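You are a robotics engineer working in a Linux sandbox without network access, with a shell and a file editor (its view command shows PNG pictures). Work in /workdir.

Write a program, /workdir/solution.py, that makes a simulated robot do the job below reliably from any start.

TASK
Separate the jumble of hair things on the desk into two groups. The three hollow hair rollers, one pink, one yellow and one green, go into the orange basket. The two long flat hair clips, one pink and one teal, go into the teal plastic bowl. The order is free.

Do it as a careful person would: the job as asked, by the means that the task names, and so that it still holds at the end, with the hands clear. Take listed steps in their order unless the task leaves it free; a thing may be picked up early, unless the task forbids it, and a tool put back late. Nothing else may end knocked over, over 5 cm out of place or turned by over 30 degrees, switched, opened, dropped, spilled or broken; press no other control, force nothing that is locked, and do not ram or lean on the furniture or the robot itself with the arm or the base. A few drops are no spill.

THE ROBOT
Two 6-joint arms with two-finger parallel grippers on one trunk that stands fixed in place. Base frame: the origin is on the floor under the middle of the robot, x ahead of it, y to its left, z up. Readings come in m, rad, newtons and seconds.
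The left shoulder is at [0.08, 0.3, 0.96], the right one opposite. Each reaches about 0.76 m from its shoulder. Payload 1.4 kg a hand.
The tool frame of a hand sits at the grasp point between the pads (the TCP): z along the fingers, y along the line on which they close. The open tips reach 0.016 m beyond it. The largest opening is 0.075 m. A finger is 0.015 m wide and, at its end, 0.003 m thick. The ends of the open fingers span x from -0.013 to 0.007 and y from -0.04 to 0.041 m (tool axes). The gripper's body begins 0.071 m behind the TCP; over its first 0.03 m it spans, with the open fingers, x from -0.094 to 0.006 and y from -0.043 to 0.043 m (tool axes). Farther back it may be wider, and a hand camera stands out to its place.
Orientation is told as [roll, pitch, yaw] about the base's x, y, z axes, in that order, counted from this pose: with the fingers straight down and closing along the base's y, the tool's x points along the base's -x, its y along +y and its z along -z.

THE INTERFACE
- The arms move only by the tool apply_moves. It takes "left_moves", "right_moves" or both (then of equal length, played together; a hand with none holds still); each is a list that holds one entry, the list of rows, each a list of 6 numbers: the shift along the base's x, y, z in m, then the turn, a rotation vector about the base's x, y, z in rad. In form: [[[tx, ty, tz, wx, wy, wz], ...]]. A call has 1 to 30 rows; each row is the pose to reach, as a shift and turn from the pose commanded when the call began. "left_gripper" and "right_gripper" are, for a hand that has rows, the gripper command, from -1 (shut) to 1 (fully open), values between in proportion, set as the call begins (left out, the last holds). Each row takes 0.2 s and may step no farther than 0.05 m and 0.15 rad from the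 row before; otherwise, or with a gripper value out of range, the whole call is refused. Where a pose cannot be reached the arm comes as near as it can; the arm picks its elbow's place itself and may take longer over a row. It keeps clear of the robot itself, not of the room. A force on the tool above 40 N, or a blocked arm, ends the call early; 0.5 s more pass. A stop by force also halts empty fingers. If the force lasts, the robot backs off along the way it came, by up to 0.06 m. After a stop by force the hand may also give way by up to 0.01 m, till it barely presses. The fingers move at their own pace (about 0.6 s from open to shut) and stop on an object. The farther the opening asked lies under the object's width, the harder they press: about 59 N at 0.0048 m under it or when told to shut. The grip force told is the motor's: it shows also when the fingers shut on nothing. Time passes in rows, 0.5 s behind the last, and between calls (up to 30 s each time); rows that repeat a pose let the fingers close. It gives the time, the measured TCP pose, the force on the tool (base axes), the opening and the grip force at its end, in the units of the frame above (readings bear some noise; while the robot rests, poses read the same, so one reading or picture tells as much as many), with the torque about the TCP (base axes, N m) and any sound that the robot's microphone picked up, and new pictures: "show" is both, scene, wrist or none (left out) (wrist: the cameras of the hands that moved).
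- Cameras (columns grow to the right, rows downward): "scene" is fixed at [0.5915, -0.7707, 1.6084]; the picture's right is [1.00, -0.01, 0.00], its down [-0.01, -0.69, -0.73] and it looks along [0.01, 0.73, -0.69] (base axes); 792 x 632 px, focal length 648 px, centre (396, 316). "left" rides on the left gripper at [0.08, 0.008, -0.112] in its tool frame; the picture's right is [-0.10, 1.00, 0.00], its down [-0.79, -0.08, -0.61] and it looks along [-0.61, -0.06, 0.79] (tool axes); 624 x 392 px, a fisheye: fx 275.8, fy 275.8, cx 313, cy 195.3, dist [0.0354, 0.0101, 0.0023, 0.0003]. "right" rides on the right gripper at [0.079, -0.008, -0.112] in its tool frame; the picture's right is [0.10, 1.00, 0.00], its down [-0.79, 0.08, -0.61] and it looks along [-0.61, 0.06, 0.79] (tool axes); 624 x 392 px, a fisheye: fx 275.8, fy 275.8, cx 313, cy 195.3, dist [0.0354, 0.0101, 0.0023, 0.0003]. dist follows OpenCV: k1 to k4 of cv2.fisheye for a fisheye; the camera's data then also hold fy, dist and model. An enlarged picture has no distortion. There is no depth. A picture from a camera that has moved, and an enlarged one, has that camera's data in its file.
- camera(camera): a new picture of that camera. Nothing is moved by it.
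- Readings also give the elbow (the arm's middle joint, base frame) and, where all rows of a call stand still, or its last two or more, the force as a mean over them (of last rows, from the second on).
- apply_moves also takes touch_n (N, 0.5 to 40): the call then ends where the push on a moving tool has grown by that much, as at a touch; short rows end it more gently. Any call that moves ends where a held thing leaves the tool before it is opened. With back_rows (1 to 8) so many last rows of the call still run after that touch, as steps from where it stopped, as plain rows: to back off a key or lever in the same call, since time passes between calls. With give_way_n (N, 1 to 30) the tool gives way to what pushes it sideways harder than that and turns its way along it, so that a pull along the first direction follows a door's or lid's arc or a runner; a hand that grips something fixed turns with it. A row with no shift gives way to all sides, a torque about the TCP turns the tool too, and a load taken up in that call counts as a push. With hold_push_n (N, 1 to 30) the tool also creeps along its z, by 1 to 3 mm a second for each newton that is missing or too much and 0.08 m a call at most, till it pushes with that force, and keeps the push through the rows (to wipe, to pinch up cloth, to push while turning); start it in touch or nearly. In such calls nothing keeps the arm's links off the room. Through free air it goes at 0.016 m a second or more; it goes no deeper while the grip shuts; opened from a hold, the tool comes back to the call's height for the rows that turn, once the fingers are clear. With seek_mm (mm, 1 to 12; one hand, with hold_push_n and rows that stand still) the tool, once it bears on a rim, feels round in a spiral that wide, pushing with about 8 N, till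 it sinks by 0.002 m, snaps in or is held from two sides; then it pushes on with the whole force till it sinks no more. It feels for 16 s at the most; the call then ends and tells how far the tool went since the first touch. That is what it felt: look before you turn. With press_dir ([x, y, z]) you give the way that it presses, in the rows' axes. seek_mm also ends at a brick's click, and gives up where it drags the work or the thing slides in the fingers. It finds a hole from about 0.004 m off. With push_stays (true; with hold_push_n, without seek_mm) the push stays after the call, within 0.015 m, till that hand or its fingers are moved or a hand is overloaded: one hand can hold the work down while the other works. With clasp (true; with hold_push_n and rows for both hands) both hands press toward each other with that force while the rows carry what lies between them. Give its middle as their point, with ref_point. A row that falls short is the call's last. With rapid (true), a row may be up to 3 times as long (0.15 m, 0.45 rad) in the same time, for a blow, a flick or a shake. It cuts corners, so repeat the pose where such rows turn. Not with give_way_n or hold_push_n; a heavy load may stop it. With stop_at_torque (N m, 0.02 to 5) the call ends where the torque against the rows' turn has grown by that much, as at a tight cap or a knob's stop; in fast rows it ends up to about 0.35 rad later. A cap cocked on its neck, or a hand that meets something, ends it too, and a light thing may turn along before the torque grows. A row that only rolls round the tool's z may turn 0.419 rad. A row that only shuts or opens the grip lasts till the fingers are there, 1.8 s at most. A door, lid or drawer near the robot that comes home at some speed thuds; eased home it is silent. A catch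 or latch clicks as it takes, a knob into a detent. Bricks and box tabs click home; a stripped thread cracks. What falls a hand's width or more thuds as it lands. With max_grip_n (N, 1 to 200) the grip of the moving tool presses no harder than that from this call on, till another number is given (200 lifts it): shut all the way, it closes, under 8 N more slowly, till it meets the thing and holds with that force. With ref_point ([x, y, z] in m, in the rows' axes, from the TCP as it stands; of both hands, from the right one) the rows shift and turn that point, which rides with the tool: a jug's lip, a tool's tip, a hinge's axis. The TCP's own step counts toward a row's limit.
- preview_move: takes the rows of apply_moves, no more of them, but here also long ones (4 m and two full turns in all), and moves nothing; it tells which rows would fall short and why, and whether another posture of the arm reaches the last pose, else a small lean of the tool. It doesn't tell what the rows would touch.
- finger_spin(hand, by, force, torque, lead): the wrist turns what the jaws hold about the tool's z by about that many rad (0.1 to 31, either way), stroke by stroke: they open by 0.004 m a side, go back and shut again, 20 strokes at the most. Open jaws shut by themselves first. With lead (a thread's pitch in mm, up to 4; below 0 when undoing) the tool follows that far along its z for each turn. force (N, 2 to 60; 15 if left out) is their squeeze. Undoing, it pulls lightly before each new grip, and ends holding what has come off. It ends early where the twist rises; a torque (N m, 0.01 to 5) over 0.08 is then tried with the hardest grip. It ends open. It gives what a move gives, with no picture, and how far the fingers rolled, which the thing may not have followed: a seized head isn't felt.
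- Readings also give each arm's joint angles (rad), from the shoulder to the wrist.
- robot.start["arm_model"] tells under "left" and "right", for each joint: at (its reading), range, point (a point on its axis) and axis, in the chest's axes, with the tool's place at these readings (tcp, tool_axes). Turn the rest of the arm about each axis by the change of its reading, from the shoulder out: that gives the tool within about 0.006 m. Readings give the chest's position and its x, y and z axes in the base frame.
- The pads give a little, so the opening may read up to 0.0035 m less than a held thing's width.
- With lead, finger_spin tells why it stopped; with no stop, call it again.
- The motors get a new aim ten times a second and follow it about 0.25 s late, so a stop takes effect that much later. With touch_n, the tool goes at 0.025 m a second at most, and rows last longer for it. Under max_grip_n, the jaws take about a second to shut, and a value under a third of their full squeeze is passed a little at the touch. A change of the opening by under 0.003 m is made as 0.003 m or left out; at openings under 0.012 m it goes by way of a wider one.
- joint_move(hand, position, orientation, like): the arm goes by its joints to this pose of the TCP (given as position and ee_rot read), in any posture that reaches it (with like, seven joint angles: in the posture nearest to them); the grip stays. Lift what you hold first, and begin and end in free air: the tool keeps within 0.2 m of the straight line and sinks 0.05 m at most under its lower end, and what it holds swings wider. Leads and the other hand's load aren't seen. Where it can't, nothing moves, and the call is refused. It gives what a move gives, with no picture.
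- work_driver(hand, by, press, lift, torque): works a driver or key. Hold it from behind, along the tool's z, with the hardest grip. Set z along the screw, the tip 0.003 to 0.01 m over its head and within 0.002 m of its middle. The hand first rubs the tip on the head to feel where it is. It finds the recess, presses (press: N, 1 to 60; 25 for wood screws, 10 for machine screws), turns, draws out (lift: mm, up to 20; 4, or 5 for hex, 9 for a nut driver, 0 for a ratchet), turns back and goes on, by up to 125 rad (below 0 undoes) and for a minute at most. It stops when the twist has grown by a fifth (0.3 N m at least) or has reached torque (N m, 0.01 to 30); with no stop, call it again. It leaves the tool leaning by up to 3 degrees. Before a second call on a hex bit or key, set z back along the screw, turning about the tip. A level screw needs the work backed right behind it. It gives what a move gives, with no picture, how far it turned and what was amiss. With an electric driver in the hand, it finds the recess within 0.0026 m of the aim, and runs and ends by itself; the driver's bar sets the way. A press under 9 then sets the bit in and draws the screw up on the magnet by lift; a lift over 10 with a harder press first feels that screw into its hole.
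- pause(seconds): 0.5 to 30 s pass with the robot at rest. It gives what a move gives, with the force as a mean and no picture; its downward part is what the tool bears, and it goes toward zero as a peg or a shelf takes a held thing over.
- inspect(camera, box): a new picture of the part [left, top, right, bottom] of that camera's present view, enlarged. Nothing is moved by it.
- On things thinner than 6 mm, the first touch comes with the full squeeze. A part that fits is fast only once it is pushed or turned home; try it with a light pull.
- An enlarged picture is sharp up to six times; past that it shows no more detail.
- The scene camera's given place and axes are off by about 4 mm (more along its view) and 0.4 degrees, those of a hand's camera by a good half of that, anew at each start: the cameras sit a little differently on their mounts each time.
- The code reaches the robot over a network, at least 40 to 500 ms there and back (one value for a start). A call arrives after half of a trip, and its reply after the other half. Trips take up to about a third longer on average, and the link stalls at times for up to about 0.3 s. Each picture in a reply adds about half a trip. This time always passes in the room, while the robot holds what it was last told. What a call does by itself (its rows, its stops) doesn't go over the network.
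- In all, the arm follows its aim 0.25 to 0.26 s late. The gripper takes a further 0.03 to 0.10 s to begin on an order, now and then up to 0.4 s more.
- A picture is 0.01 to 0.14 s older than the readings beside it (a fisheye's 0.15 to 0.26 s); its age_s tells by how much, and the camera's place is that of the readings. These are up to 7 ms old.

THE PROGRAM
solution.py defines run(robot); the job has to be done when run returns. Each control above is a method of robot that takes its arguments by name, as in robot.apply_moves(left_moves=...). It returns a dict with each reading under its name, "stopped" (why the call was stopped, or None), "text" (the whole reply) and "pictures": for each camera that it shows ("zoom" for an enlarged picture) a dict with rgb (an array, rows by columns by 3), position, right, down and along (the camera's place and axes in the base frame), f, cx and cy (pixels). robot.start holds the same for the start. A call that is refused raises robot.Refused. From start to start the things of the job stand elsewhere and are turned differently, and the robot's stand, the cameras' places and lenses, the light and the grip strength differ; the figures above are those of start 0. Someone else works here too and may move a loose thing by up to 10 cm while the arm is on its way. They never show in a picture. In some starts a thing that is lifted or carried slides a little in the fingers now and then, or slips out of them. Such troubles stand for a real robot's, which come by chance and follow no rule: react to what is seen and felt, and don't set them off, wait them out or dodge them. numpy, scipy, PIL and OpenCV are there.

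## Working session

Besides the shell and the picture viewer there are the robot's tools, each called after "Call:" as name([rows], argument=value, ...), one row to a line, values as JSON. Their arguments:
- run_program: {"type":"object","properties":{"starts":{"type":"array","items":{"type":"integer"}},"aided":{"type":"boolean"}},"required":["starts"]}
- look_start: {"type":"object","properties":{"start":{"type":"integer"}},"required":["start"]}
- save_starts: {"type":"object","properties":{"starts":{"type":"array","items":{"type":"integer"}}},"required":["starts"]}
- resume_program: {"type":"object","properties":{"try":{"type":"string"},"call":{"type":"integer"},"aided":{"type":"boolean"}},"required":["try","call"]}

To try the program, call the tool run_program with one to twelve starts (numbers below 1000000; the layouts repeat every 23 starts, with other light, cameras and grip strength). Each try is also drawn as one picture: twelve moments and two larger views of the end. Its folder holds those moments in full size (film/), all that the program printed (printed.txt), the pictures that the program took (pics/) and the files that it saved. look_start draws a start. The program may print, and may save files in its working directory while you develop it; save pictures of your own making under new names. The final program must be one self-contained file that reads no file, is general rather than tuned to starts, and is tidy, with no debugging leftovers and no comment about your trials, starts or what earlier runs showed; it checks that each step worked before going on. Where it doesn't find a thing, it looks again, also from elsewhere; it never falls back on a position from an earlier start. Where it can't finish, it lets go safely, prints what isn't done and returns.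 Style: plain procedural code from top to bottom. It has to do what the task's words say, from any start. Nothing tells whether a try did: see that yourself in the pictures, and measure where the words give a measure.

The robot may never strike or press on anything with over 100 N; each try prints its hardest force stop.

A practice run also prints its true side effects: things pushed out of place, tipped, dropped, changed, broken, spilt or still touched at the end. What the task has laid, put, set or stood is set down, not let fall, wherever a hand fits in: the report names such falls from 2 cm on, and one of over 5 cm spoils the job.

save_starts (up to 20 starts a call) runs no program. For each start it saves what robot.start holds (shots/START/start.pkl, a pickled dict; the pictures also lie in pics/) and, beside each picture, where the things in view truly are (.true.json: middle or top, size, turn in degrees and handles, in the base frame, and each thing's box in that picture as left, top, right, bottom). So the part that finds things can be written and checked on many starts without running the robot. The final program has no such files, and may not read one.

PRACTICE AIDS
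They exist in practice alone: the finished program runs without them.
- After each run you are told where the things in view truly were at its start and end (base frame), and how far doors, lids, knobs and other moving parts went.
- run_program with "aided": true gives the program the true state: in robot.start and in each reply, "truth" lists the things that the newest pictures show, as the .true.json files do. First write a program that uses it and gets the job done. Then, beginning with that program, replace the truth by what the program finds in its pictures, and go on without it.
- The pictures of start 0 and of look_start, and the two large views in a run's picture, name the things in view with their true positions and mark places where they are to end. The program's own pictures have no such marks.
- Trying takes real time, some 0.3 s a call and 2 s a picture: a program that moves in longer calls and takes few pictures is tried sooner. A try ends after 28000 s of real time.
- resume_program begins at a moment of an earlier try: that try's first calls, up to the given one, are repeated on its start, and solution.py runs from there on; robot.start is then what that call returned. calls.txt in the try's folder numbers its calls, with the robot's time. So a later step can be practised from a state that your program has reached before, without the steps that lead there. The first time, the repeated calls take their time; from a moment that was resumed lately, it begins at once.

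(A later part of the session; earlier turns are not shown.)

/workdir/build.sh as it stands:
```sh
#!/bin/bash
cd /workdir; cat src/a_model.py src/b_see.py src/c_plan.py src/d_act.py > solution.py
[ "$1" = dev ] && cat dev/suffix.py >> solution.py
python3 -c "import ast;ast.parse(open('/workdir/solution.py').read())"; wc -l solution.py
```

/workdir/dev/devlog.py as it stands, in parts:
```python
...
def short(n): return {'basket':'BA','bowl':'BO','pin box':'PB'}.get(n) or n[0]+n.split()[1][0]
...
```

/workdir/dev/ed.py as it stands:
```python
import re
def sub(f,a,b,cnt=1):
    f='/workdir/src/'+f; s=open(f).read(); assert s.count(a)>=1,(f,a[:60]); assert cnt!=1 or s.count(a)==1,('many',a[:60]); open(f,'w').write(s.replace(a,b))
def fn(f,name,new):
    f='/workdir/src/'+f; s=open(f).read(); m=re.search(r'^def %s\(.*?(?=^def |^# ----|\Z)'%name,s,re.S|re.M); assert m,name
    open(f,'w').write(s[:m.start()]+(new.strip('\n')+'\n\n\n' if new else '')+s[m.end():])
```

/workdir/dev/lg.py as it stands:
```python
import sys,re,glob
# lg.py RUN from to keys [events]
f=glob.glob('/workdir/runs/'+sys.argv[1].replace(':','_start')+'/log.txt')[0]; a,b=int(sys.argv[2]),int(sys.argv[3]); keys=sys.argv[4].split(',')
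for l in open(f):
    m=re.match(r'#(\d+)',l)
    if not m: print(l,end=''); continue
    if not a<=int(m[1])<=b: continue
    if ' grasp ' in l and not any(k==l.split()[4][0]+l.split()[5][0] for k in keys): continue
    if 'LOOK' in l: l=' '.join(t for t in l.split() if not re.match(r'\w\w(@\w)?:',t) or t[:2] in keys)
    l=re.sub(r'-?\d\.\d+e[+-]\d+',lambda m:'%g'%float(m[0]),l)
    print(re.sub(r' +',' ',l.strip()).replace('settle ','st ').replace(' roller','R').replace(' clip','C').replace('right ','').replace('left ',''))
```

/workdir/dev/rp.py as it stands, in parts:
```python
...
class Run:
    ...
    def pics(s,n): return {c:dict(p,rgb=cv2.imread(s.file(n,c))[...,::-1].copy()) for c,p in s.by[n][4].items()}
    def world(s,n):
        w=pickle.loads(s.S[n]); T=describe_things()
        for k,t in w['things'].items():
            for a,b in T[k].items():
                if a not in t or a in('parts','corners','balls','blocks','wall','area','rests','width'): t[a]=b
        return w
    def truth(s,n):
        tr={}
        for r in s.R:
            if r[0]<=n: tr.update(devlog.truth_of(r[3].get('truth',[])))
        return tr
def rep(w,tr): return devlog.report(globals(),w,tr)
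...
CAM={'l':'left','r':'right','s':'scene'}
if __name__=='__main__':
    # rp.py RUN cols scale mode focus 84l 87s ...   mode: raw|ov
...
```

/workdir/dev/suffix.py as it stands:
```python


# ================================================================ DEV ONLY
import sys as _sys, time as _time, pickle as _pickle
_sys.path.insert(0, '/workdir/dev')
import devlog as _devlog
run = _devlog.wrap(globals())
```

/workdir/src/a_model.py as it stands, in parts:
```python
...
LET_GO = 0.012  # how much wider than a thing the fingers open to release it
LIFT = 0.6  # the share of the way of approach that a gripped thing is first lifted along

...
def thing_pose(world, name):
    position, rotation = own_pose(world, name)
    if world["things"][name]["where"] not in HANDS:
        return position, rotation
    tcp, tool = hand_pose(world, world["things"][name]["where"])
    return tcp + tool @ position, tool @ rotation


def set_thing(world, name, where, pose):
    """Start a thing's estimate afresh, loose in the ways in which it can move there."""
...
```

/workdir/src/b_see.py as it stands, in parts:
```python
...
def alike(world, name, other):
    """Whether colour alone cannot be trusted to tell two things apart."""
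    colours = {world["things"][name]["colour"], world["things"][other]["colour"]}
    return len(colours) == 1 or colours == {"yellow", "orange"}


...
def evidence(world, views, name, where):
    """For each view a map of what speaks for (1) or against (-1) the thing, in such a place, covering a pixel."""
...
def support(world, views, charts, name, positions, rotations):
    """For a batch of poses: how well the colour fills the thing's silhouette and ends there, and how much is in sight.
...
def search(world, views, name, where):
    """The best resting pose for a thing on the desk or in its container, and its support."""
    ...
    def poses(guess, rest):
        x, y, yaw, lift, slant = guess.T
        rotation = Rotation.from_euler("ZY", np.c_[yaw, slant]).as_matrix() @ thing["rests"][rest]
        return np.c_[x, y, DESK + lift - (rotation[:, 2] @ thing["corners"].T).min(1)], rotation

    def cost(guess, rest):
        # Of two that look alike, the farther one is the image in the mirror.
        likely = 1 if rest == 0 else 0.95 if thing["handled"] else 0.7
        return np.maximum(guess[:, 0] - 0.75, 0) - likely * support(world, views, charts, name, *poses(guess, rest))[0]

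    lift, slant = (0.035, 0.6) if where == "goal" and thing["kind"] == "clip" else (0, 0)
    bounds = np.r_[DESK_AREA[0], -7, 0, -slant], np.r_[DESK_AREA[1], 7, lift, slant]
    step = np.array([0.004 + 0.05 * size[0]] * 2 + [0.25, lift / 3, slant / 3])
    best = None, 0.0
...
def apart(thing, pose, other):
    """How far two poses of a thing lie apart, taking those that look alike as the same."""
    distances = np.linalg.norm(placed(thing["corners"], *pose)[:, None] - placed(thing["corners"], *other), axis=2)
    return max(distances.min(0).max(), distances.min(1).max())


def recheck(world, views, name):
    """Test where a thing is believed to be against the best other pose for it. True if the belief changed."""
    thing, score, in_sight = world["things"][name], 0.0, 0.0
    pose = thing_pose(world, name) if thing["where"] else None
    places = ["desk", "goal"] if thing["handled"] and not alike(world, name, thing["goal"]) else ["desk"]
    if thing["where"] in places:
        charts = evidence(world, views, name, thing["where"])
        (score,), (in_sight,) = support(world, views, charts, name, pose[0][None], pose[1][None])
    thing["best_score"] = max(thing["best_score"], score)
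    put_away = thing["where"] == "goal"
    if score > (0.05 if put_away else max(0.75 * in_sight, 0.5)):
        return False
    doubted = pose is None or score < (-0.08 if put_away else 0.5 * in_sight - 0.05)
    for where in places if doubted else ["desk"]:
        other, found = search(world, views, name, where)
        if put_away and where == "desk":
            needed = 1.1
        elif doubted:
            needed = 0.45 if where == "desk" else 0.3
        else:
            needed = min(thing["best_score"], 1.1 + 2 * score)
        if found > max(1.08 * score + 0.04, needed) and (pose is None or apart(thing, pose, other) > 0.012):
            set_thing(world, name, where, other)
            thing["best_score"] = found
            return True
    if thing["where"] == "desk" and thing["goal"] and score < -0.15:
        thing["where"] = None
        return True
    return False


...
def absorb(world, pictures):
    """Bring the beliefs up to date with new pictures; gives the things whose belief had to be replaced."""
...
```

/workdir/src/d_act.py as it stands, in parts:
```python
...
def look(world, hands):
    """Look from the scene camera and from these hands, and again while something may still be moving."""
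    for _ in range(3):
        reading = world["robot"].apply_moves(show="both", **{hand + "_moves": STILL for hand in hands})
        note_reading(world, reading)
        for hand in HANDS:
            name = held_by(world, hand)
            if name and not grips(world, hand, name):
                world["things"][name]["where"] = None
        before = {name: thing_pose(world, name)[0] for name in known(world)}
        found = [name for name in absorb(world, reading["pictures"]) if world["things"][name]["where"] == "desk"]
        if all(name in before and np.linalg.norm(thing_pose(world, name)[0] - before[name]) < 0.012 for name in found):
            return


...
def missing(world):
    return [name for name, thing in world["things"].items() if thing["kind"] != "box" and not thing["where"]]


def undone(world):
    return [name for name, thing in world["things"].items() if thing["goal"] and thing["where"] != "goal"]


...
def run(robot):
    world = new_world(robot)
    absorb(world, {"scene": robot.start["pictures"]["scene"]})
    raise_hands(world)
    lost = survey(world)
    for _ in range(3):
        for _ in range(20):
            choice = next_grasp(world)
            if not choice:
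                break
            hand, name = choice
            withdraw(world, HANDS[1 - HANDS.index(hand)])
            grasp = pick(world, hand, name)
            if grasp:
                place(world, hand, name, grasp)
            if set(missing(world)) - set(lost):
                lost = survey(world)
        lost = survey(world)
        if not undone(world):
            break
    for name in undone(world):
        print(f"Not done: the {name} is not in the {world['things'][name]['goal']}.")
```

View /workdir/dev/m1.png

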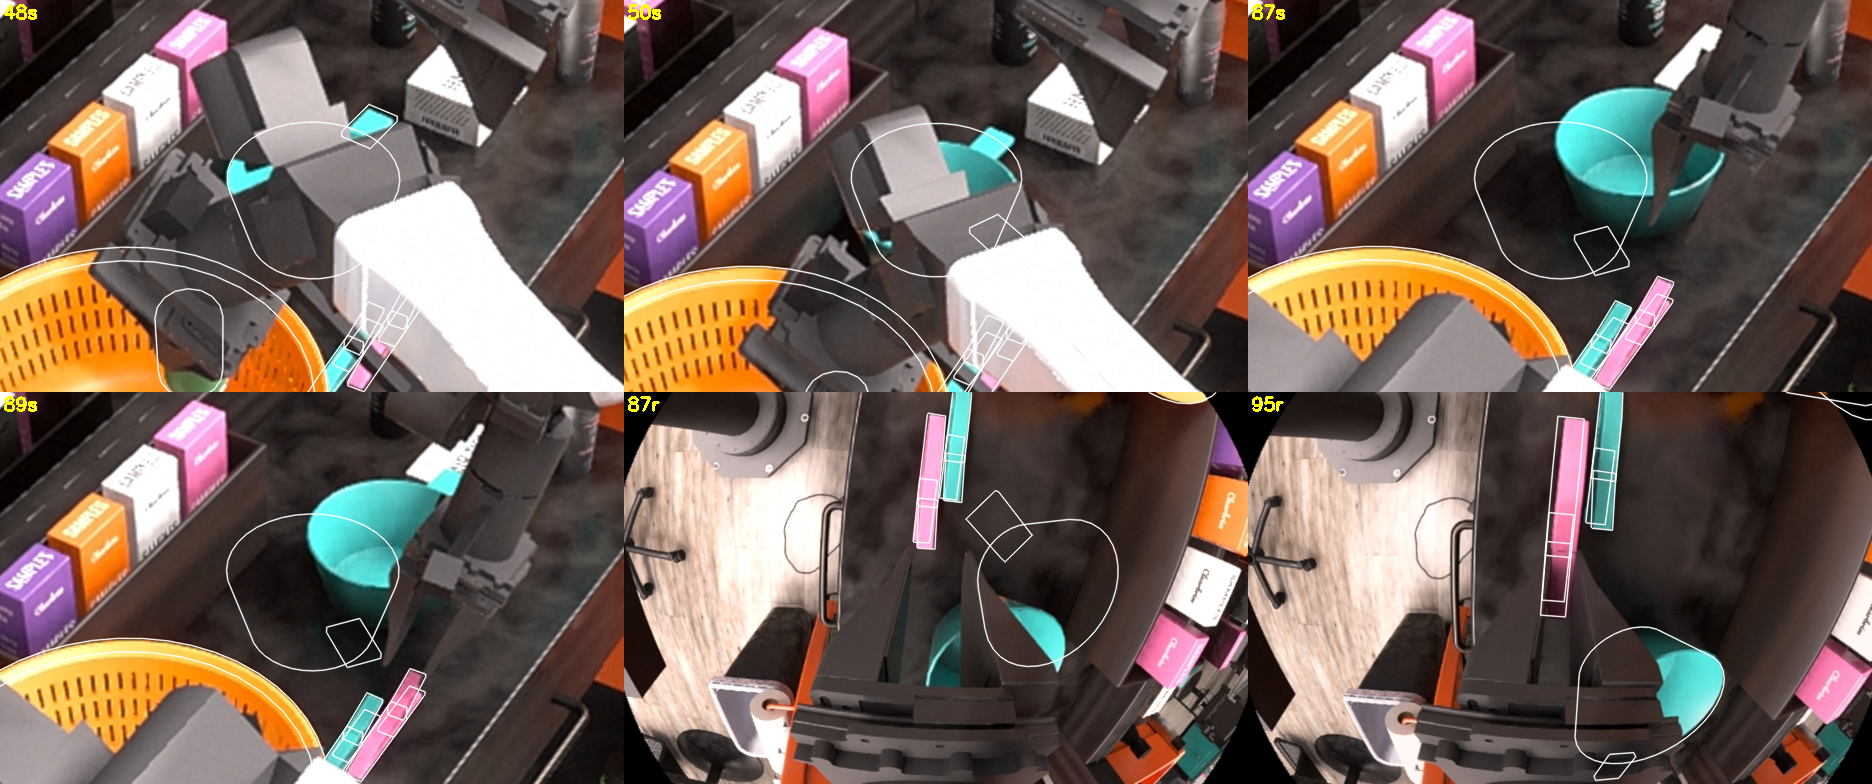

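```bash
cd /workdir && python3 dev/lg.py 009:7 88 98 pc,tc | cut -c1-200; echo; python3 dev/lg.py 009:9 72 82 BA,pr,gr,yr | cut -c1-220; echo;  python3 dev/lg.py 009:11 124 137 BO,pc,tc | cut -c1-220; python3 dev/lg.py 009:12 134 137 BO,pc,tc | cut -c1-220; python3 dev/rp.py 009:7 3 1.0 ov pink_clip 91r 96r 91s >/dev/null
```

```text
#89 219s st True tol4.0 at [ 0.506 -0.317 0.885] miss [ 0.2 -0.1 -0.9] 0.1deg F [1.5, 1.4, 1.2]
#90 220s LOOK sr 1.3 pc:2,9,1/0[0.4/1.1] tc:4,10,0/-0[0.8/1.0]
#90 220s grasp pinkC 0.64 gap33 [ 0.786 -0.081 -0.014 0.44 0.029 0. ]
#92 223s st True tol1.5 at [ 0.507 -0.317 0.861] miss [ 1.1 -0.3 1.5] 0.3deg F [1.2, 0.9, 2.0]
#93 226s gap 0.0 -> 11.9 20.7
#95 228s truth moved tealC [22. 4. 0.]
#95 228s LOOK sr 0.8 pc@H:2,9,4/0/t3(3) tc:4,11,0/-3[0.3/1.2] CHANGED ['tealC']
#96 230s LOOK sr 0.7 pc@H:2,9,4/0/t3(3) tc:4,11,0/-3[0.6/1.1]
#96 230s PICK pinkC True
#96 230s release pinkC 0.83 [-0.049 0.036 0.187 0.654 0.002 -0. 0.004]
#96 230s path risk 0.00
#98 236s LOOK sr 0.3 pc@H:4,11,3/1/t15(15) tc:5,12,1/-3[0.7/0.9]
#98 236s release pinkC 0.83 [-0.049 0.036 0.187 0.654 0.002 -0. 0.004]
#98 236s path risk 0.00

#73 167s LOOK sl 0.3 BA:6,2,0[1.1/1.2] pr@G:-2,-4,-1[0.8/1.4] gr@G:8,-7,-1[1.1/1.7] yr@H:11,-4,1/t22(23)
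#73 167s release yellowR 1.28 [-1.013 0.247 0.776 0.427 0.022 0.06 0.012]
#73 167s path risk 0.00
#75 170s LOOK sl 0.9 BA:6,3,0[1.0/1.1] pr@G:-2,-4,-1[0.4/0.6] gr@G:8,-7,-1[0.3/0.6] yr@H:11,-5,0/t15(15)
#75 170s release yellowR 1.23 [-1.012 0.246 0.773 0.427 0.022 0.059 0.013]
#76 172s st True tol4.0 at [ 0.61 -0.019 0.92 ] miss [-2.9 1.5 -2.2] 0.9deg F [-11.2, 5.1, -1.0]
#77 173s LOOK sl 0.9 BA:6,3,0[0.9/1.0] pr@G:-2,-4,-1[0.4/0.6] gr@G:8,-7,-1[0.2/0.5] yr@H:11,-5,2/t14(14)
#77 173s release yellowR 1.21 [-1.014 0.247 0.769 0.428 0.022 0.059 0.013]
#79 176s st True tol3.0 at [ 0.616 -0.025 0.902] miss [2. 0.2 1. ] 0.4deg F [2.5, -2.6, 1.2]
#80 177s truth moved pinkR [-19. -19. 0.]
#80 177s truth moved yellowR [ 3. -2. -10.]
#80 177s gap 42.0 -> 42.2 0.0
#81 179s PLACE yellowR goal
#81 179s path risk 0.00

#124 276s LOOK sr 0.3 BO:10,-11,0/-1[1.2/1.3] pc@G:10,-8,1/-1/t11(13)[1.3/1.8] tc@H:16,-11,-8/1/t37(38)
#124 276s release tealC 1.34 [-0.541 0.195 0.513 0.795 -0.008 -0.018 0.004]
#124 276s path risk 0.00
#126 279s LOOK sr 0.3 BO:10,-11,0/-1[0.8/1.0] pc@G:10,-8,1/-1/t11(13)[0.8/1.5] tc@H:16,-10,-7/0/t30(31)
#126 279s release tealC 1.26 [-0.543 0.186 0.524 0.795 -0.008 -0.018 0.004]
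#128 282s truth moved bowl [-3. 0. 0.]
#129 283s st True tol4.0 at [ 0.518 -0.432 0.919] miss [ 1.3 -0.5 0.2] 0.0deg F [0.8, -0.8, 1.5]
#130 284s LOOK sr 0.3 BO:12,-9,0/-2[0.7/0.9] pc@G:15,-9,1/-1/t11(13)[0.2/1.1] tc@H:18,-9,-7/0/t30(30)
#130 284s release tealC 1.23 [-0.543 0.186 0.524 0.795 -0.008 -0.018 0.004]
#132 286s truth moved bowl [-3. 1. 0.]
#132 286s st True tol3.0 at [ 0.518 -0.431 0.899] miss [ 0.5 -0.7 -1.8] 0.2deg F [-2.2, 0.4, -0.6]
#133 287s truth moved tealC [ 6. 8. -15.]
#133 287s gap 25.0 -> 25.4 0.1
#134 289s PLACE tealC goal
#134 289s path risk 0.00
#136 292s LOOK srl 0.8 BO:12,-10,0/-1[1.1/1.5] pc@G:16,-10,0/-2/t11(13)[0.4/1.9] tc@G:12,-17,3/2/t29(19)[0.1/0.9]
#136 292s END real 674s cpu 111s
#134 289s PLACE tealC goal
#134 289s path risk 0.00
#136 293s LOOK srl 3.0 BO:-4,10,0/1[1.0/1.5] pc@G:-44,-2,-2/-6/t90(14)[-0.1/0.9] tc@G:-1,20,5/-14/t27(18)[0.1/0.7] CHANGED ['pinkC']
#136 293s END real 656s cpu 90sTraceback (most recent call last):
  File "/workdir/dev/rp.py", line 41, in <module>
    n,c=int(a[:-1]),CAM[a[-1]]; P=r.pics(n); w=r.world(n); k=2 if c=='scene' else 1
                                               ~~~~~~~^^^
  File "/workdir/dev/rp.py", line 13, in world
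    w=pickle.loads(s.S[n]); T=describe_things()
                   ~~~^^^
KeyError: 91
```

```bash
cd /workdir && python3 - <<'E'
import sys; sys.path.insert(0,'/workdir/dev')
from ed import *
sub('b_see.py','''        # Of two that look alike, the farther one is the image in the mirror.
        likely = 1 if rest == 0 else 0.95 if thing["handled"] else 0.7
        return np.maximum(guess[:, 0] - 0.75, 0) - likely * support(world, views, charts, name, *poses(guess, rest))[0]
''','''        # Of two that look alike, the farther one is the image in the mirror.
        unlikely = np.maximum(guess[:, 0] - 0.75, 0)
        if thing["best_score"] > SURE:
            unlikely += np.linalg.norm(guess[:, :2] - thing_pose(world, name)[0][:2], axis=1) > 0.13
        share = 1 if rest == 0 else 0.95 if thing["handled"] else 0.7
        return unlikely - share * support(world, views, charts, name, *poses(guess, rest))[0]
''')
fn('b_see.py','recheck','''
def recheck(world, views, name):
    """Test where a thing is believed to be against the best other pose for it. True if the belief changed."""
    thing, score, in_sight = world["things"][name], 0.0, 0.0
    pose = thing_pose(world, name) if thing["where"] else None
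    places = ["desk", "goal"] if thing["handled"] and not alike(world, name, thing["goal"]) else ["desk"]
    if thing["where"] in places:
        charts = evidence(world, views, name, thing["where"])
        (score,), (in_sight,) = support(world, views, charts, name, pose[0][None], pose[1][None])
    thing["best_score"] = max(thing["best_score"], score)
    put_away = thing["where"] == "goal"
    if score > (0.05 if put_away else max(0.85 * in_sight, 0.5)):
        return False
    for where in places if pose is None or score < -0.08 else ["desk"]:
        other, found = search(world, views, name, where)
        needed = 0.3 if where == "goal" else 1.1 if put_away else 0.45 if pose is None else 0.25
        lead = 0.04 if found > thing["best_score"] else 0.2
        if found > max(1.08 * score + lead, needed) and (pose is None or apart(thing, pose, other) > 0.012):
            set_thing(world, name, where, other)
            thing["best_score"] = max(thing["best_score"], found)
            return True
    if thing["where"] == "desk" and thing["goal"] and score < -0.15:
        thing["where"] = None
        return True
    return False
''')
sub('a_model.py','''LIFT = 0.6''','''SURE = 1.6  # the support for a pose that takes more than one camera
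LIFT = 0.6''')
sub('d_act.py','''                world["things"][name]["where"] = None
''','''                set_thing(world, name, None, thing_pose(world, name))
''')
E
cat > dev/replay.py <<'E'
from rp import *
# replay.py RUN [from to]: run absorb from each look's snapshot and tell of changes and large errors
import multiprocessing as mp
def one(a):
    d,lo,hi=a; r=Run(d); out=[]
    for n in r.looks:
        if not lo<=n<=hi or n not in r.S: continue
        w=r.world(n); ch=absorb(w,r.pics(n))
        if ch:
            s=rep(w,r.truth(n)).split(' ')
            out.append('%s #%d '%(d,n)+' '.join(x.split('[')[0] for x in s if x[:2] in [devlog.short(c) for c in ch]+['BA']))
    return out
if __name__=='__main__':
    lo,hi=int(sys.argv[1]),int(sys.argv[2])
    with mp.Pool(2) as p:
        for o in p.imap(one,[(d,lo,hi) for d in sys.argv[3:]]): print('\n'.join(o),flush=True)
E
cd dev && time python3 replay.py 4 999 009:13 009:14 009:7 009:8 009:9 009:10 009:11 009:12
```

```text
009:13 #87 BA:5,-10,-1 BO:0,-3,0/-87
009:13 #89 BA:4,-10,-1 BO:0,-2,0/-1
009:13 #95 BA:4,-11,-1 BO:0,-3,0/-6
009:14 #10 BA:-1,-4,0
009:14 #12 BA:1,-2,0 gr:3,13,0
009:14 #14 BA:-6,-29,-1 gr:3,14,0
009:14 #21 BA:-1,-4,0
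009:7 #95 BA:4,4,-2 tc:4,11,0/-3


009:10 #75 BA:11,2,-1 PB:12,-1,0/-1
009:10 #84 BA:12,1,-1 BO:8,3,0/-0


real	4m24.775s
user	8m40.368s
sys	0m1.843s
```

```bash
cd /workdir && python3 - <<'E'
import sys; sys.path.insert(0,'/workdir/dev')
from ed import *
sub('d_act.py','''            if set(missing(world)) - set(lost):
''','''            if name in undone(world) or set(missing(world)) - set(lost):
''')
E
./build.sh dev
```

```text
1130 solution.py
```

Call:
run_program(starts=[15,16,17,18,19,20,21,22,23,24,26,38], aided=true)

```text
start 15: the program ran to its end; ended at 366 s after 141 calls; force stops 0; side effects: none; picture: runs/010_start15/film.png
truly, at the start (base frame, m): hair roller middle [0.652, 0.159, 0.874], turned -156.0 degrees; roller basket middle [0.655, -0.022, 0.897], turned -95.0 degrees; hair roller middle [0.635, 0.332, 0.874], turned 33.0 degrees; hair roller middle [0.742, 0.321, 0.874], turned -4.0 degrees; sectioning clip middle [0.561, -0.235, 0.847], turned -92.0 degrees; tint bowl middle [0.582, -0.373, 0.872], turned -95.0 degrees; sectioning clip middle [0.578, -0.199, 0.847], turned -92.0 degrees; sectioning clip jaw middle [0.56, -0.242, 0.854], turned to -0.0 degrees (shut 0.0, open 24.0); sectioning clip jaw middle [0.577, -0.205, 0.854], turned to -0.0 degrees (shut 0.0, open 24.0); second station desk right drawer middle [0.608, -0.356, 0.735], slid to 0.0 (shut 0.0, open 0.25); hair ties box middle [0.621, -0.521, 0.863], turned -95.0 degrees; hair oil bottle middle [0.554, -0.596, 0.908], turned -95.0 degrees; second station desk left drawer middle [0.641, 0.066, 0.735], slid to 0.0 (shut 0.0, open 0.25); samples box middle [0.78, -0.341, 0.914], turned -95.0 degrees; samples box middle [0.785, -0.275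, 0.914], turned -95.0 degrees; sample box middle [0.788, -0.243, 0.893], turned -95.0 degrees
truly, at the end (base frame, m): hair roller middle [0.612, -0.059, 0.878], turned -123.0 degrees; roller basket middle [0.655, -0.022, 0.897], turned -95.0 degrees; hair roller middle [0.612, 0.001, 0.878], turned 4.0 degrees; hair roller middle [0.656, 0.041, 0.878], turned -52.0 degrees; sectioning clip middle [0.586, -0.355, 0.862], turned 177.0 degrees; tint bowl middle [0.582, -0.374, 0.872], turned -94.0 degrees; sectioning clip middle [0.587, -0.368, 0.866], turned -1.0 degrees; sectioning clip jaw middle [0.578, -0.354, 0.867], turned to -0.0 degrees (shut 0.0, open 24.0); sectioning clip jaw middle [0.592, -0.368, 0.874], turned to -0.0 degrees (shut 0.0, open 24.0); hair ties box middle [0.621, -0.521, 0.863], turned -95.0 degrees; samples box middle [0.785, -0.275, 0.914], turned -95.0 degrees; samples box middle [0.78, -0.341, 0.914], turned -95.0 degrees; hair oil bottle middle [0.554, -0.596, 0.908], turned -95.0 degrees; second station desk right drawer middle [0.608, -0.356, 0.735], slid to 0.0 (shut 0.0, open 0.25); samples box middle [0.791, -0.209, 0.914], turned -95.0 degrees; hair pins box middle [0.803, 0.267, 0.928], turned -87.0 degrees
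truly, parts that move: sectioning clip jaw turns from 0 (shut) to 24 (open) degrees: -0 at the start, -0 to -0 on the way, -0 at the end; sectioning clip jaw turns from 0 (shut) to 24 (open) degrees: -0 at the start, -0 to -0 on the way, -0 at the end; second station desk right drawer slides from 0 (shut) to 250 (open) mm: 0 at the start, 0 to 0 on the way, 0 at the end; second station desk left drawer slides from 0 (shut) to 250 (open) mm: 0 at the start, 0 to 0 on the way, 0 at the end; sectioning clip jaw turns from 0 (shut) to 24 (open) degrees: -0 at the start, -0 to -0 on the way, -0 at the end; sectioning clip jaw turns from 0 (shut) to 24 (open) degrees: -0 at the start, -0 to -0 on the way, -0 at the end; sectioning clip jaw turns from 0 (shut) to 24 (open) degrees: -0 at the start, -0 to -0 on the way, -0 at the end; sectioning clip jaw turns from 0 (shut) to 24 (open) degrees: -0 at the start, -0 to -0 on the way, -0 at the end

start 16: the program ran to its end; ended at 285 s after 147 calls; force stops 0; side effects: none; picture: runs/010_start16/film.png
truly, at the start (base frame, m): hair roller middle [0.623, 0.226, 0.874], turned -97.0 degrees; roller basket middle [0.641, 0.031, 0.897], turned -94.0 degrees; hair roller middle [0.682, 0.275, 0.874], turned -87.0 degrees; hair roller middle [0.687, 0.2, 0.874], turned 128.0 degrees; sectioning clip middle [0.549, -0.183, 0.847], turned -92.0 degrees; tint bowl middle [0.571, -0.321, 0.872], turned -94.0 degrees; sectioning clip middle [0.566, -0.146, 0.847], turned -92.0 degrees; sectioning clip jaw middle [0.549, -0.189, 0.854], turned to -0.0 degrees (shut 0.0, open 24.0); sectioning clip jaw middle [0.565, -0.153, 0.854], turned to -0.0 degrees (shut 0.0, open 24.0); second station desk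 right drawer middle [0.597, -0.303, 0.735], slid to 0.0 (shut 0.0, open 0.25); hair ties box middle [0.611, -0.468, 0.863], turned -94.0 degrees; hair oil bottle middle [0.546, -0.543, 0.908], turned -94.0 degrees; second station desk left drawer middle [0.627, 0.12, 0.735], slid to 0.0 (shut 0.0, open 0.25); samples box middle [0.769, -0.286, 0.914], turned -94.0 degrees; hair gel bottle middle [0.707, -0.525, 0.898], turned -94.0 degrees; samples box middle [0.774, -0.22, 0.914], turned -94.0 degrees
truly, at the end (base frame, m): hair roller middle [0.628, 0.092, 0.878], turned -90.0 degrees; roller basket middle [0.641, 0.031, 0.897], turned -94.0 degrees; hair roller middle [0.577, 0.048, 0.878], turned -102.0 degrees; hair roller middle [0.596, -0.015, 0.878], turned -164.0 degrees; sectioning clip middle [0.575, -0.306, 0.862], turned -133.0 degrees; tint bowl middle [0.57, -0.321, 0.872], turned -94.0 degrees; sectioning clip middle [0.566, -0.293, 0.868], turned 38.0 degrees; sectioning clip jaw middle [0.571, -0.292, 0.875], turned to -0.0 degrees (shut 0.0, open 24.0); sectioning clip jaw middle [0.57, -0.312, 0.867], turned to -0.0 degrees (shut 0.0, open 24.0); hair oil bottle middle [0.546, -0.543, 0.908], turned -94.0 degrees; hair ties box middle [0.611, -0.468, 0.863], turned -94.0 degrees; samples box middle [0.769, -0.286, 0.914], turned -94.0 degrees; hair pins box middle [0.787, 0.322, 0.928], turned -86.0 degrees; samples box middle [0.774, -0.22, 0.914], turned -94.0 degrees; second station desk right drawer middle [0.597, -0.303, 0.735], slid to 0.0 (shut 0.0, open 0.25); samples box middle [0.779, -0.155, 0.914], turned -94.0 degrees
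truly, parts that move: sectioning clip jaw turns from 0 (shut) to 24 (open) degrees: -0 at the start, -0 to -0 on the way, -0 at the end; sectioning clip jaw turns from 0 (shut) to 24 (open) degrees: -0 at the start, -0 to -0 on the way, -0 at the end; second station desk right drawer slides from 0 (shut) to 250 (open) mm: 0 at the start, 0 to 0 on the way, 0 at the end; second station desk left drawer slides from 0 (shut) to 250 (open) mm: 0 at the start, 0 to 0 on the way, 0 at the end; sectioning clip jaw turns from 0 (shut) to 24 (open) degrees: -0 at the start, -0 to -0 on the way, -0 at the end; sectioning clip jaw turns from 0 (shut) to 24 (open) degrees: -0 at the start, -0 to -0 on the way, -0 at the end; sectioning clip jaw turns from 0 (shut) to 24 (open) degrees: -0 at the start, -0 to -0 on the way, -0 at the end; sectioning clip jaw turns from 0 (shut) to 24 (open) degrees: -0 at the start, -0 to -0 on the way, -0 at the end

start 17: the program ran to its end; ended at 299 s after 130 calls; force stops 0; side effects: none; picture: runs/010_start17/film.png
truly, at the start (base frame, m): hair roller middle [0.616, 0.281, 0.874], turned -154.0 degrees; roller basket middle [0.604, -0.004, 0.897], turned -95.0 degrees; hair roller middle [0.509, 0.284, 0.874], turned -122.0 degrees; hair roller middle [0.523, 0.356, 0.874], turned 35.0 degrees; sectioning clip middle [0.507, -0.216, 0.847], turned -93.0 degrees; tint bowl middle [0.527, -0.355, 0.872], turned -95.0 degrees; sectioning clip middle [0.525, -0.18, 0.847], turned -93.0 degrees; sectioning clip jaw middle [0.507, -0.223, 0.854], turned to -0.0 degrees (shut 0.0, open 24.0); sectioning clip jaw middle [0.524, -0.187, 0.854], turned to -0.0 degrees (shut 0.0, open 24.0); second station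 desk right drawer middle [0.553, -0.338, 0.735], slid to 0.0 (shut 0.0, open 0.25); hair ties box middle [0.564, -0.502, 0.863], turned -95.0 degrees; hair oil bottle middle [0.497, -0.577, 0.908], turned -95.0 degrees; second station desk left drawer middle [0.591, 0.084, 0.735], slid to 0.0 (shut 0.0, open 0.25); samples box middle [0.726, -0.324, 0.914], turned -95.0 degrees; samples box middle [0.731, -0.258, 0.914], turned -95.0 degrees; sample box middle [0.734, -0.227, 0.893], turned -95.0 degrees
truly, at the end (base frame, m): hair roller middle [0.559, -0.038, 0.878], turned -156.0 degrees; roller basket middle [0.604, -0.004, 0.897], turned -95.0 degrees; hair roller middle [0.554, 0.029, 0.878], turned -154.0 degrees; hair roller middle [0.611, 0.06, 0.878], turned -23.0 degrees; sectioning clip middle [0.562, -0.379, 0.862], turned -160.0 degrees; tint bowl middle [0.558, -0.395, 0.872], turned -95.0 degrees; sectioning clip middle [0.561, -0.363, 0.868], turned 11.0 degrees; sectioning clip jaw middle [0.565, -0.364, 0.877], turned to -0.0 degrees (shut 0.0, open 24.0); sectioning clip jaw middle [0.555, -0.382, 0.867], turned to -0.0 degrees (shut 0.0, open 24.0); samples box middle [0.726, -0.324, 0.914], turned -95.0 degrees; samples box middle [0.731, -0.258, 0.914], turned -95.0 degrees; hair ties box middle [0.564, -0.502, 0.863], turned -95.0 degrees; samples box middle [0.737, -0.193, 0.914], turned -95.0 degrees; hair pins box middle [0.755, 0.284, 0.928], turned -87.0 degrees; sample box middle [0.734, -0.227, 0.893], turned -95.0 degrees; hair oil bottle middle [0.497, -0.577, 0.908], turned -95.0 degrees
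truly, parts that move: sectioning clip jaw turns from 0 (shut) to 24 (open) degrees: -0 at the start, -0 to -0 on the way, -0 at the end; sectioning clip jaw turns from 0 (shut) to 24 (open) degrees: -0 at the start, -0 to -0 on the way, -0 at the end; second station desk right drawer slides from 0 (shut) to 250 (open) mm: 0 at the start, 0 to 0 on the way, 0 at the end; second station desk left drawer slides from 0 (shut) to 250 (open) mm: 0 at the start, 0 to 0 on the way, 0 at the end; sectioning clip jaw turns from 0 (shut) to 24 (open) degrees: -0 at the start, -0 to -0 on the way, -0 at the end; sectioning clip jaw turns from 0 (shut) to 24 (open) degrees: -0 at the start, -0 to -0 on the way, -0 at the end; sectioning clip jaw turns from 0 (shut) to 24 (open) degrees: 0 at the start, 0 to 0 on the way, -0 at the end; sectioning clip jaw turns from 0 (shut) to 24 (open) degrees: -0 at the start, -0 to -0 on the way, -0 at the end

start 18: the program ran to its end; ended at 422 s after 159 calls; force stops 0; side effects: none; picture: runs/010_start18/film.png
truly, at the start (base frame, m): hair roller middle [0.605, 0.105, 0.874], turned -135.0 degrees; roller basket middle [0.603, -0.086, 0.897], turned -94.0 degrees; hair roller middle [0.521, 0.207, 0.874], turned 145.0 degrees; hair roller middle [0.663, 0.221, 0.874], turned 69.0 degrees; sectioning clip middle [0.509, -0.3, 0.847], turned -92.0 degrees; tint bowl middle [0.531, -0.438, 0.872], turned -94.0 degrees; sectioning clip middle [0.526, -0.263, 0.847], turned -92.0 degrees; sectioning clip jaw middle [0.509, -0.307, 0.854], turned to -0.0 degrees (shut 0.0, open 24.0); sectioning clip jaw middle [0.525, -0.27, 0.854], turned to -0.0 degrees (shut 0.0, open 24.0); second station desk right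 drawer middle [0.556, -0.421, 0.735], slid to 0.0 (shut 0.0, open 0.25); hair ties box middle [0.569, -0.585, 0.863], turned -94.0 degrees; sample box middle [0.736, -0.307, 0.893], turned -94.0 degrees; samples box middle [0.734, -0.339, 0.914], turned -94.0 degrees; balayage board middle [0.582, 0.579, 1.057], turned -32.0 degrees; samples box middle [0.739, -0.273, 0.914], turned -94.0 degrees; samples box middle [0.729, -0.405, 0.914], turned -94.0 degrees
truly, at the end (base frame, m): hair roller middle [0.607, -0.031, 0.878], turned -121.0 degrees; roller basket middle [0.603, -0.086, 0.897], turned -94.0 degrees; hair roller middle [0.554, -0.064, 0.878], turned 127.0 degrees; hair roller middle [0.552, -0.113, 0.878], turned 17.0 degrees; sectioning clip middle [0.534, -0.419, 0.862], turned 73.0 degrees; tint bowl middle [0.53, -0.437, 0.872], turned -94.0 degrees; sectioning clip middle [0.519, -0.429, 0.869], turned -70.0 degrees; sectioning clip jaw middle [0.535, -0.414, 0.87], turned to -0.0 degrees (shut 0.0, open 24.0); sectioning clip jaw middle [0.523, -0.433, 0.877], turned to -0.0 degrees (shut 0.0, open 24.0); balayage board middle [0.582, 0.579, 1.057], turned -32.0 degrees; samples box middle [0.739, -0.273, 0.914], turned -94.0 degrees; samples box middle [0.734, -0.339, 0.914], turned -94.0 degrees; hair pins box middle [0.75, 0.203, 0.928], turned -86.0 degrees; samples box middle [0.744, -0.207, 0.914], turned -94.0 degrees; samples box middle [0.729, -0.405, 0.914], turned -94.0 degrees; sample box middle [0.736, -0.307, 0.893], turned -94.0 degrees
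truly, parts that move: sectioning clip jaw turns from 0 (shut) to 24 (open) degrees: -0 at the start, -0 to -0 on the way, -0 at the end; sectioning clip jaw turns from 0 (shut) to 24 (open) degrees: -0 at the start, -0 to -0 on the way, -0 at the end; second station desk right drawer slides from 0 (shut) to 250 (open) mm: 0 at the start, 0 to 0 on the way, 0 at the end; second station desk left drawer slides from 0 (shut) to 250 (open) mm: 0 at the start, 0 to 0 on the way, 0 at the end; sectioning clip jaw turns from 0 (shut) to 24 (open) degrees: -0 at the start, -0 to -0 on the way, -0 at the end; sectioning clip jaw turns from 0 (shut) to 24 (open) degrees: -0 at the start, -0 to -0 on the way, -0 at the end; sectioning clip jaw turns from 0 (shut) to 24 (open) degrees: -0 at the start, -0 to -0 on the way, -0 at the end; sectioning clip jaw turns from 0 (shut) to 24 (open) degrees: -0 at the start, -0 to -0 on the way, -0 at the end

start 19: the program ran to its end; ended at 347 s after 135 calls; force stops 0; side effects: none; picture: runs/010_start19/film.png
truly, at the start (base frame, m): hair roller middle [0.606, 0.299, 0.874], turned -116.0 degrees; roller basket middle [0.581, 0.094, 0.897], turned -86.0 degrees; hair roller middle [0.521, 0.266, 0.874], turned -100.0 degrees; hair roller middle [0.543, 0.481, 0.874], turned 49.0 degrees; sectioning clip middle [0.52, -0.131, 0.847], turned -84.0 degrees; tint bowl middle [0.561, -0.265, 0.872], turned -86.0 degrees; sectioning clip middle [0.531, -0.093, 0.847], turned -84.0 degrees; sectioning clip jaw middle [0.52, -0.138, 0.854], turned to -0.0 degrees (shut 0.0, open 24.0); sectioning clip jaw middle [0.531, -0.099, 0.854], turned to -0.0 degrees (shut 0.0, open 24.0); second station desk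 right drawer middle [0.584, -0.244, 0.735], slid to 0.0 (shut 0.0, open 0.25); hair ties box middle [0.622, -0.405, 0.863], turned -86.0 degrees; second station desk left drawer middle [0.554, 0.179, 0.735], slid to 0.0 (shut 0.0, open 0.25); hair oil bottle middle [0.567, -0.489, 0.908], turned -86.0 degrees; hair pins box middle [0.684, 0.402, 0.928], turned -78.0 degrees; hair gel bottle middle [0.725, -0.447, 0.898], turned -86.0 degrees; samples box middle [0.752, -0.203, 0.914], turned -86.0 degrees
truly, at the end (base frame, m): hair roller middle [0.526, 0.103, 0.878], turned -116.0 degrees; roller basket middle [0.581, 0.093, 0.897], turned -86.0 degrees; hair roller middle [0.568, 0.149, 0.878], turned -83.0 degrees; hair roller middle [0.541, 0.043, 0.878], turned 55.0 degrees; sectioning clip middle [0.563, -0.25, 0.862], turned 146.0 degrees; tint bowl middle [0.563, -0.265, 0.872], turned -86.0 degrees; sectioning clip middle [0.573, -0.239, 0.868], turned -33.0 degrees; sectioning clip jaw middle [0.557, -0.246, 0.867], turned to -0.0 degrees (shut 0.0, open 24.0); sectioning clip jaw middle [0.576, -0.241, 0.876], turned to -0.0 degrees (shut 0.0, open 24.0); hair oil bottle middle [0.567, -0.489, 0.908], turned -86.0 degrees; hair ties box middle [0.622, -0.405, 0.863], turned -86.0 degrees; hair pins box middle [0.684, 0.402, 0.928], turned -78.0 degrees; samples box middle [0.752, -0.203, 0.914], turned -86.0 degrees; samples box middle [0.748, -0.137, 0.914], turned -86.0 degrees; second station desk right drawer middle [0.584, -0.244, 0.735], slid to 0.0 (shut 0.0, open 0.25); second station desk left drawer middle [0.554, 0.179, 0.735], slid to 0.0 (shut 0.0, open 0.25)
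truly, parts that move: sectioning clip jaw turns from 0 (shut) to 24 (open) degrees: -0 at the start, -0 to -0 on the way, -0 at the end; sectioning clip jaw turns from 0 (shut) to 24 (open) degrees: -0 at the start, -0 to -0 on the way, -0 at the end; second station desk right drawer slides from 0 (shut) to 250 (open) mm: 0 at the start, 0 to 0 on the way, 0 at the end; second station desk left drawer slides from 0 (shut) to 250 (open) mm: 0 at the start, 0 to 0 on the way, 0 at the end; white cart top right drawer slides from 0 (shut) to 304 (open) mm: 0 at the start, 0 to 0 on the way, 0 at the end; sectioning clip jaw turns from 0 (shut) to 24 (open) degrees: -0 at the start, -0 to -0 on the way, -0 at the end; sectioning clip jaw turns from 0 (shut) to 24 (open) degrees: -0 at the start, -0 to -0 on the way, -0 at the end; sectioning clip jaw turns from 0 (shut) to 24 (open) degrees: 0.6 at the start, 0.6 to 0.6 on the way, 0.6 at the end

start 20: the program ran to its end; ended at 365 s after 140 calls; force stops 0; side effects: none; picture: runs/010_start20/film.png
truly, at the start (base frame, m): hair roller middle [0.503, 0.209, 0.874], turned 119.0 degrees; roller basket middle [0.615, -0.008, 0.897], turned -87.0 degrees; hair roller middle [0.515, 0.277, 0.874], turned 11.0 degrees; hair roller middle [0.579, 0.314, 0.874], turned -47.0 degrees; sectioning clip middle [0.548, -0.232, 0.847], turned -85.0 degrees; tint bowl middle [0.587, -0.366, 0.872], turned -87.0 degrees; sectioning clip middle [0.561, -0.194, 0.847], turned -85.0 degrees; sectioning clip jaw middle [0.549, -0.239, 0.854], turned to -0.0 degrees (shut 0.0, open 24.0); sectioning clip jaw middle [0.561, -0.2, 0.854], turned to -0.0 degrees (shut 0.0, open 24.0); second station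 desk right drawer middle [0.61, -0.346, 0.735], slid to 0.0 (shut 0.0, open 0.25); hair ties box middle [0.644, -0.508, 0.863], turned -87.0 degrees; second station desk left drawer middle [0.59, 0.077, 0.735], slid to 0.0 (shut 0.0, open 0.25); hair pins box middle [0.726, 0.297, 0.928], turned -79.0 degrees; hair oil bottle middle [0.588, -0.59, 0.908], turned -87.0 degrees; balayage board middle [0.513, 0.649, 1.057], turned -25.0 degrees; samples box middle [0.779, -0.309, 0.914], turned -87.0 degrees
truly, at the end (base frame, m): hair roller middle [0.563, 0.022, 0.878], turned 98.0 degrees; roller basket middle [0.615, -0.009, 0.897], turned -87.0 degrees; hair roller middle [0.606, 0.054, 0.878], turned -41.0 degrees; hair roller middle [0.572, -0.053, 0.878], turned -69.0 degrees; sectioning clip middle [0.588, -0.351, 0.862], turned -177.0 degrees; tint bowl middle [0.586, -0.366, 0.872], turned -87.0 degrees; sectioning clip middle [0.591, -0.336, 0.868], turned -6.0 degrees; sectioning clip jaw middle [0.596, -0.337, 0.876], turned to -0.0 degrees (shut 0.0, open 24.0); sectioning clip jaw middle [0.58, -0.351, 0.867], turned to -0.0 degrees (shut 0.0, open 24.0); hair pins box middle [0.726, 0.297, 0.928], turned -79.0 degrees; balayage board middle [0.513, 0.649, 1.057], turned -25.0 degrees; samples box middle [0.776, -0.243, 0.914], turned -87.0 degrees; samples box middle [0.779, -0.309, 0.914], turned -87.0 degrees; hair ties box middle [0.644, -0.508, 0.863], turned -87.0 degrees; samples box middle [0.773, -0.177, 0.914], turned -87.0 degrees; second station desk right drawer middle [0.61, -0.346, 0.735], slid to 0.0 (shut 0.0, open 0.25)
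truly, parts that move: sectioning clip jaw turns from 0 (shut) to 24 (open) degrees: -0 at the start, -0 to -0 on the way, -0 at the end; sectioning clip jaw turns from 0 (shut) to 24 (open) degrees: -0 at the start, -0 to -0 on the way, -0 at the end; second station desk right drawer slides from 0 (shut) to 250 (open) mm: 0 at the start, 0 to 0 on the way, 0 at the end; second station desk left drawer slides from 0 (shut) to 250 (open) mm: 0 at the start, 0 to 0 on the way, 0 at the end; sectioning clip jaw turns from 0 (shut) to 24 (open) degrees: -0 at the start, -0 to 2.3 on the way, 2.3 at the end; sectioning clip jaw turns from 0 (shut) to 24 (open) degrees: -0 at the start, -0 to -0 on the way, -0 at the end; sectioning clip jaw turns from 0 (shut) to 24 (open) degrees: -0 at the start, -0 to -0 on the way, -0 at the end; sectioning clip jaw turns from 0 (shut) to 24 (open) degrees: -0 at the start, -0 to -0 on the way, -0 at the end

start 21: the program ran to its end; ended at 409 s after 156 calls; force stops 0; side effects: none; picture: runs/010_start21/film.png
truly, at the start (base frame, m): hair roller middle [0.598, 0.344, 0.874], turned 4.0 degrees; roller basket middle [0.629, 0.148, 0.897], turned -84.0 degrees; hair roller middle [0.523, 0.424, 0.874], turned -39.0 degrees; hair roller middle [0.646, 0.461, 0.874], turned 82.0 degrees; sectioning clip middle [0.574, -0.078, 0.847], turned -82.0 degrees; tint bowl middle [0.619, -0.21, 0.872], turned -84.0 degrees; sectioning clip middle [0.584, -0.039, 0.847], turned -82.0 degrees; second station desk left drawer middle [0.6, 0.233, 0.735], slid to 0.0 (shut 0.0, open 0.25); hair oil bottle middle [0.632, -0.434, 0.908], turned -84.0 degrees; sectioning clip jaw middle [0.575, -0.085, 0.854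], turned to -0.0 degrees (shut 0.0, open 24.0); hair ties box middle [0.683, -0.349, 0.863], turned -84.0 degrees; second station desk right drawer middle [0.642, -0.189, 0.735], slid to 0.0 (shut 0.0, open 0.25); sectioning clip jaw middle [0.585, -0.046, 0.854], turned to -0.0 degrees (shut 0.0, open 24.0); hair pins box middle [0.724, 0.459, 0.928], turned -76.0 degrees; hair gel bottle middle [0.788, -0.389, 0.898], turned -84.0 degrees; neck duster middle [0.593, -0.659, 0.947], turned -84.0 degrees
truly, at the end (base frame, m): hair roller middle [0.588, 0.111, 0.878], turned 70.0 degrees; roller basket middle [0.629, 0.148, 0.897], turned -84.0 degrees; hair roller middle [0.57, 0.169, 0.878], turned -76.0 degrees; hair roller middle [0.621, 0.215, 0.878], turned 19.0 degrees; sectioning clip middle [0.62, -0.193, 0.863], turned -166.0 degrees; tint bowl middle [0.619, -0.209, 0.872], turned -84.0 degrees; sectioning clip middle [0.612, -0.194, 0.877], turned -95.0 degrees; sectioning clip jaw middle [0.612, -0.203, 0.881], turned to -0.0 degrees (shut 0.0, open 24.0); sectioning clip jaw middle [0.612, -0.193, 0.867], turned to -0.0 degrees (shut 0.0, open 24.0); hair oil bottle middle [0.632, -0.434, 0.908], turned -84.0 degrees; hair ties box middle [0.683, -0.349, 0.863], turned -84.0 degrees; hair pins box middle [0.724, 0.459, 0.928], turned -76.0 degrees; second station desk left drawer middle [0.6, 0.233, 0.735], slid to 0.0 (shut 0.0, open 0.25); hair gel bottle middle [0.788, -0.389, 0.898], turned -84.0 degrees; second station desk right drawer middle [0.642, -0.189, 0.735], slid to 0.0 (shut 0.0, open 0.25); samples box middle [0.809, -0.143, 0.914], turned -84.0 degrees
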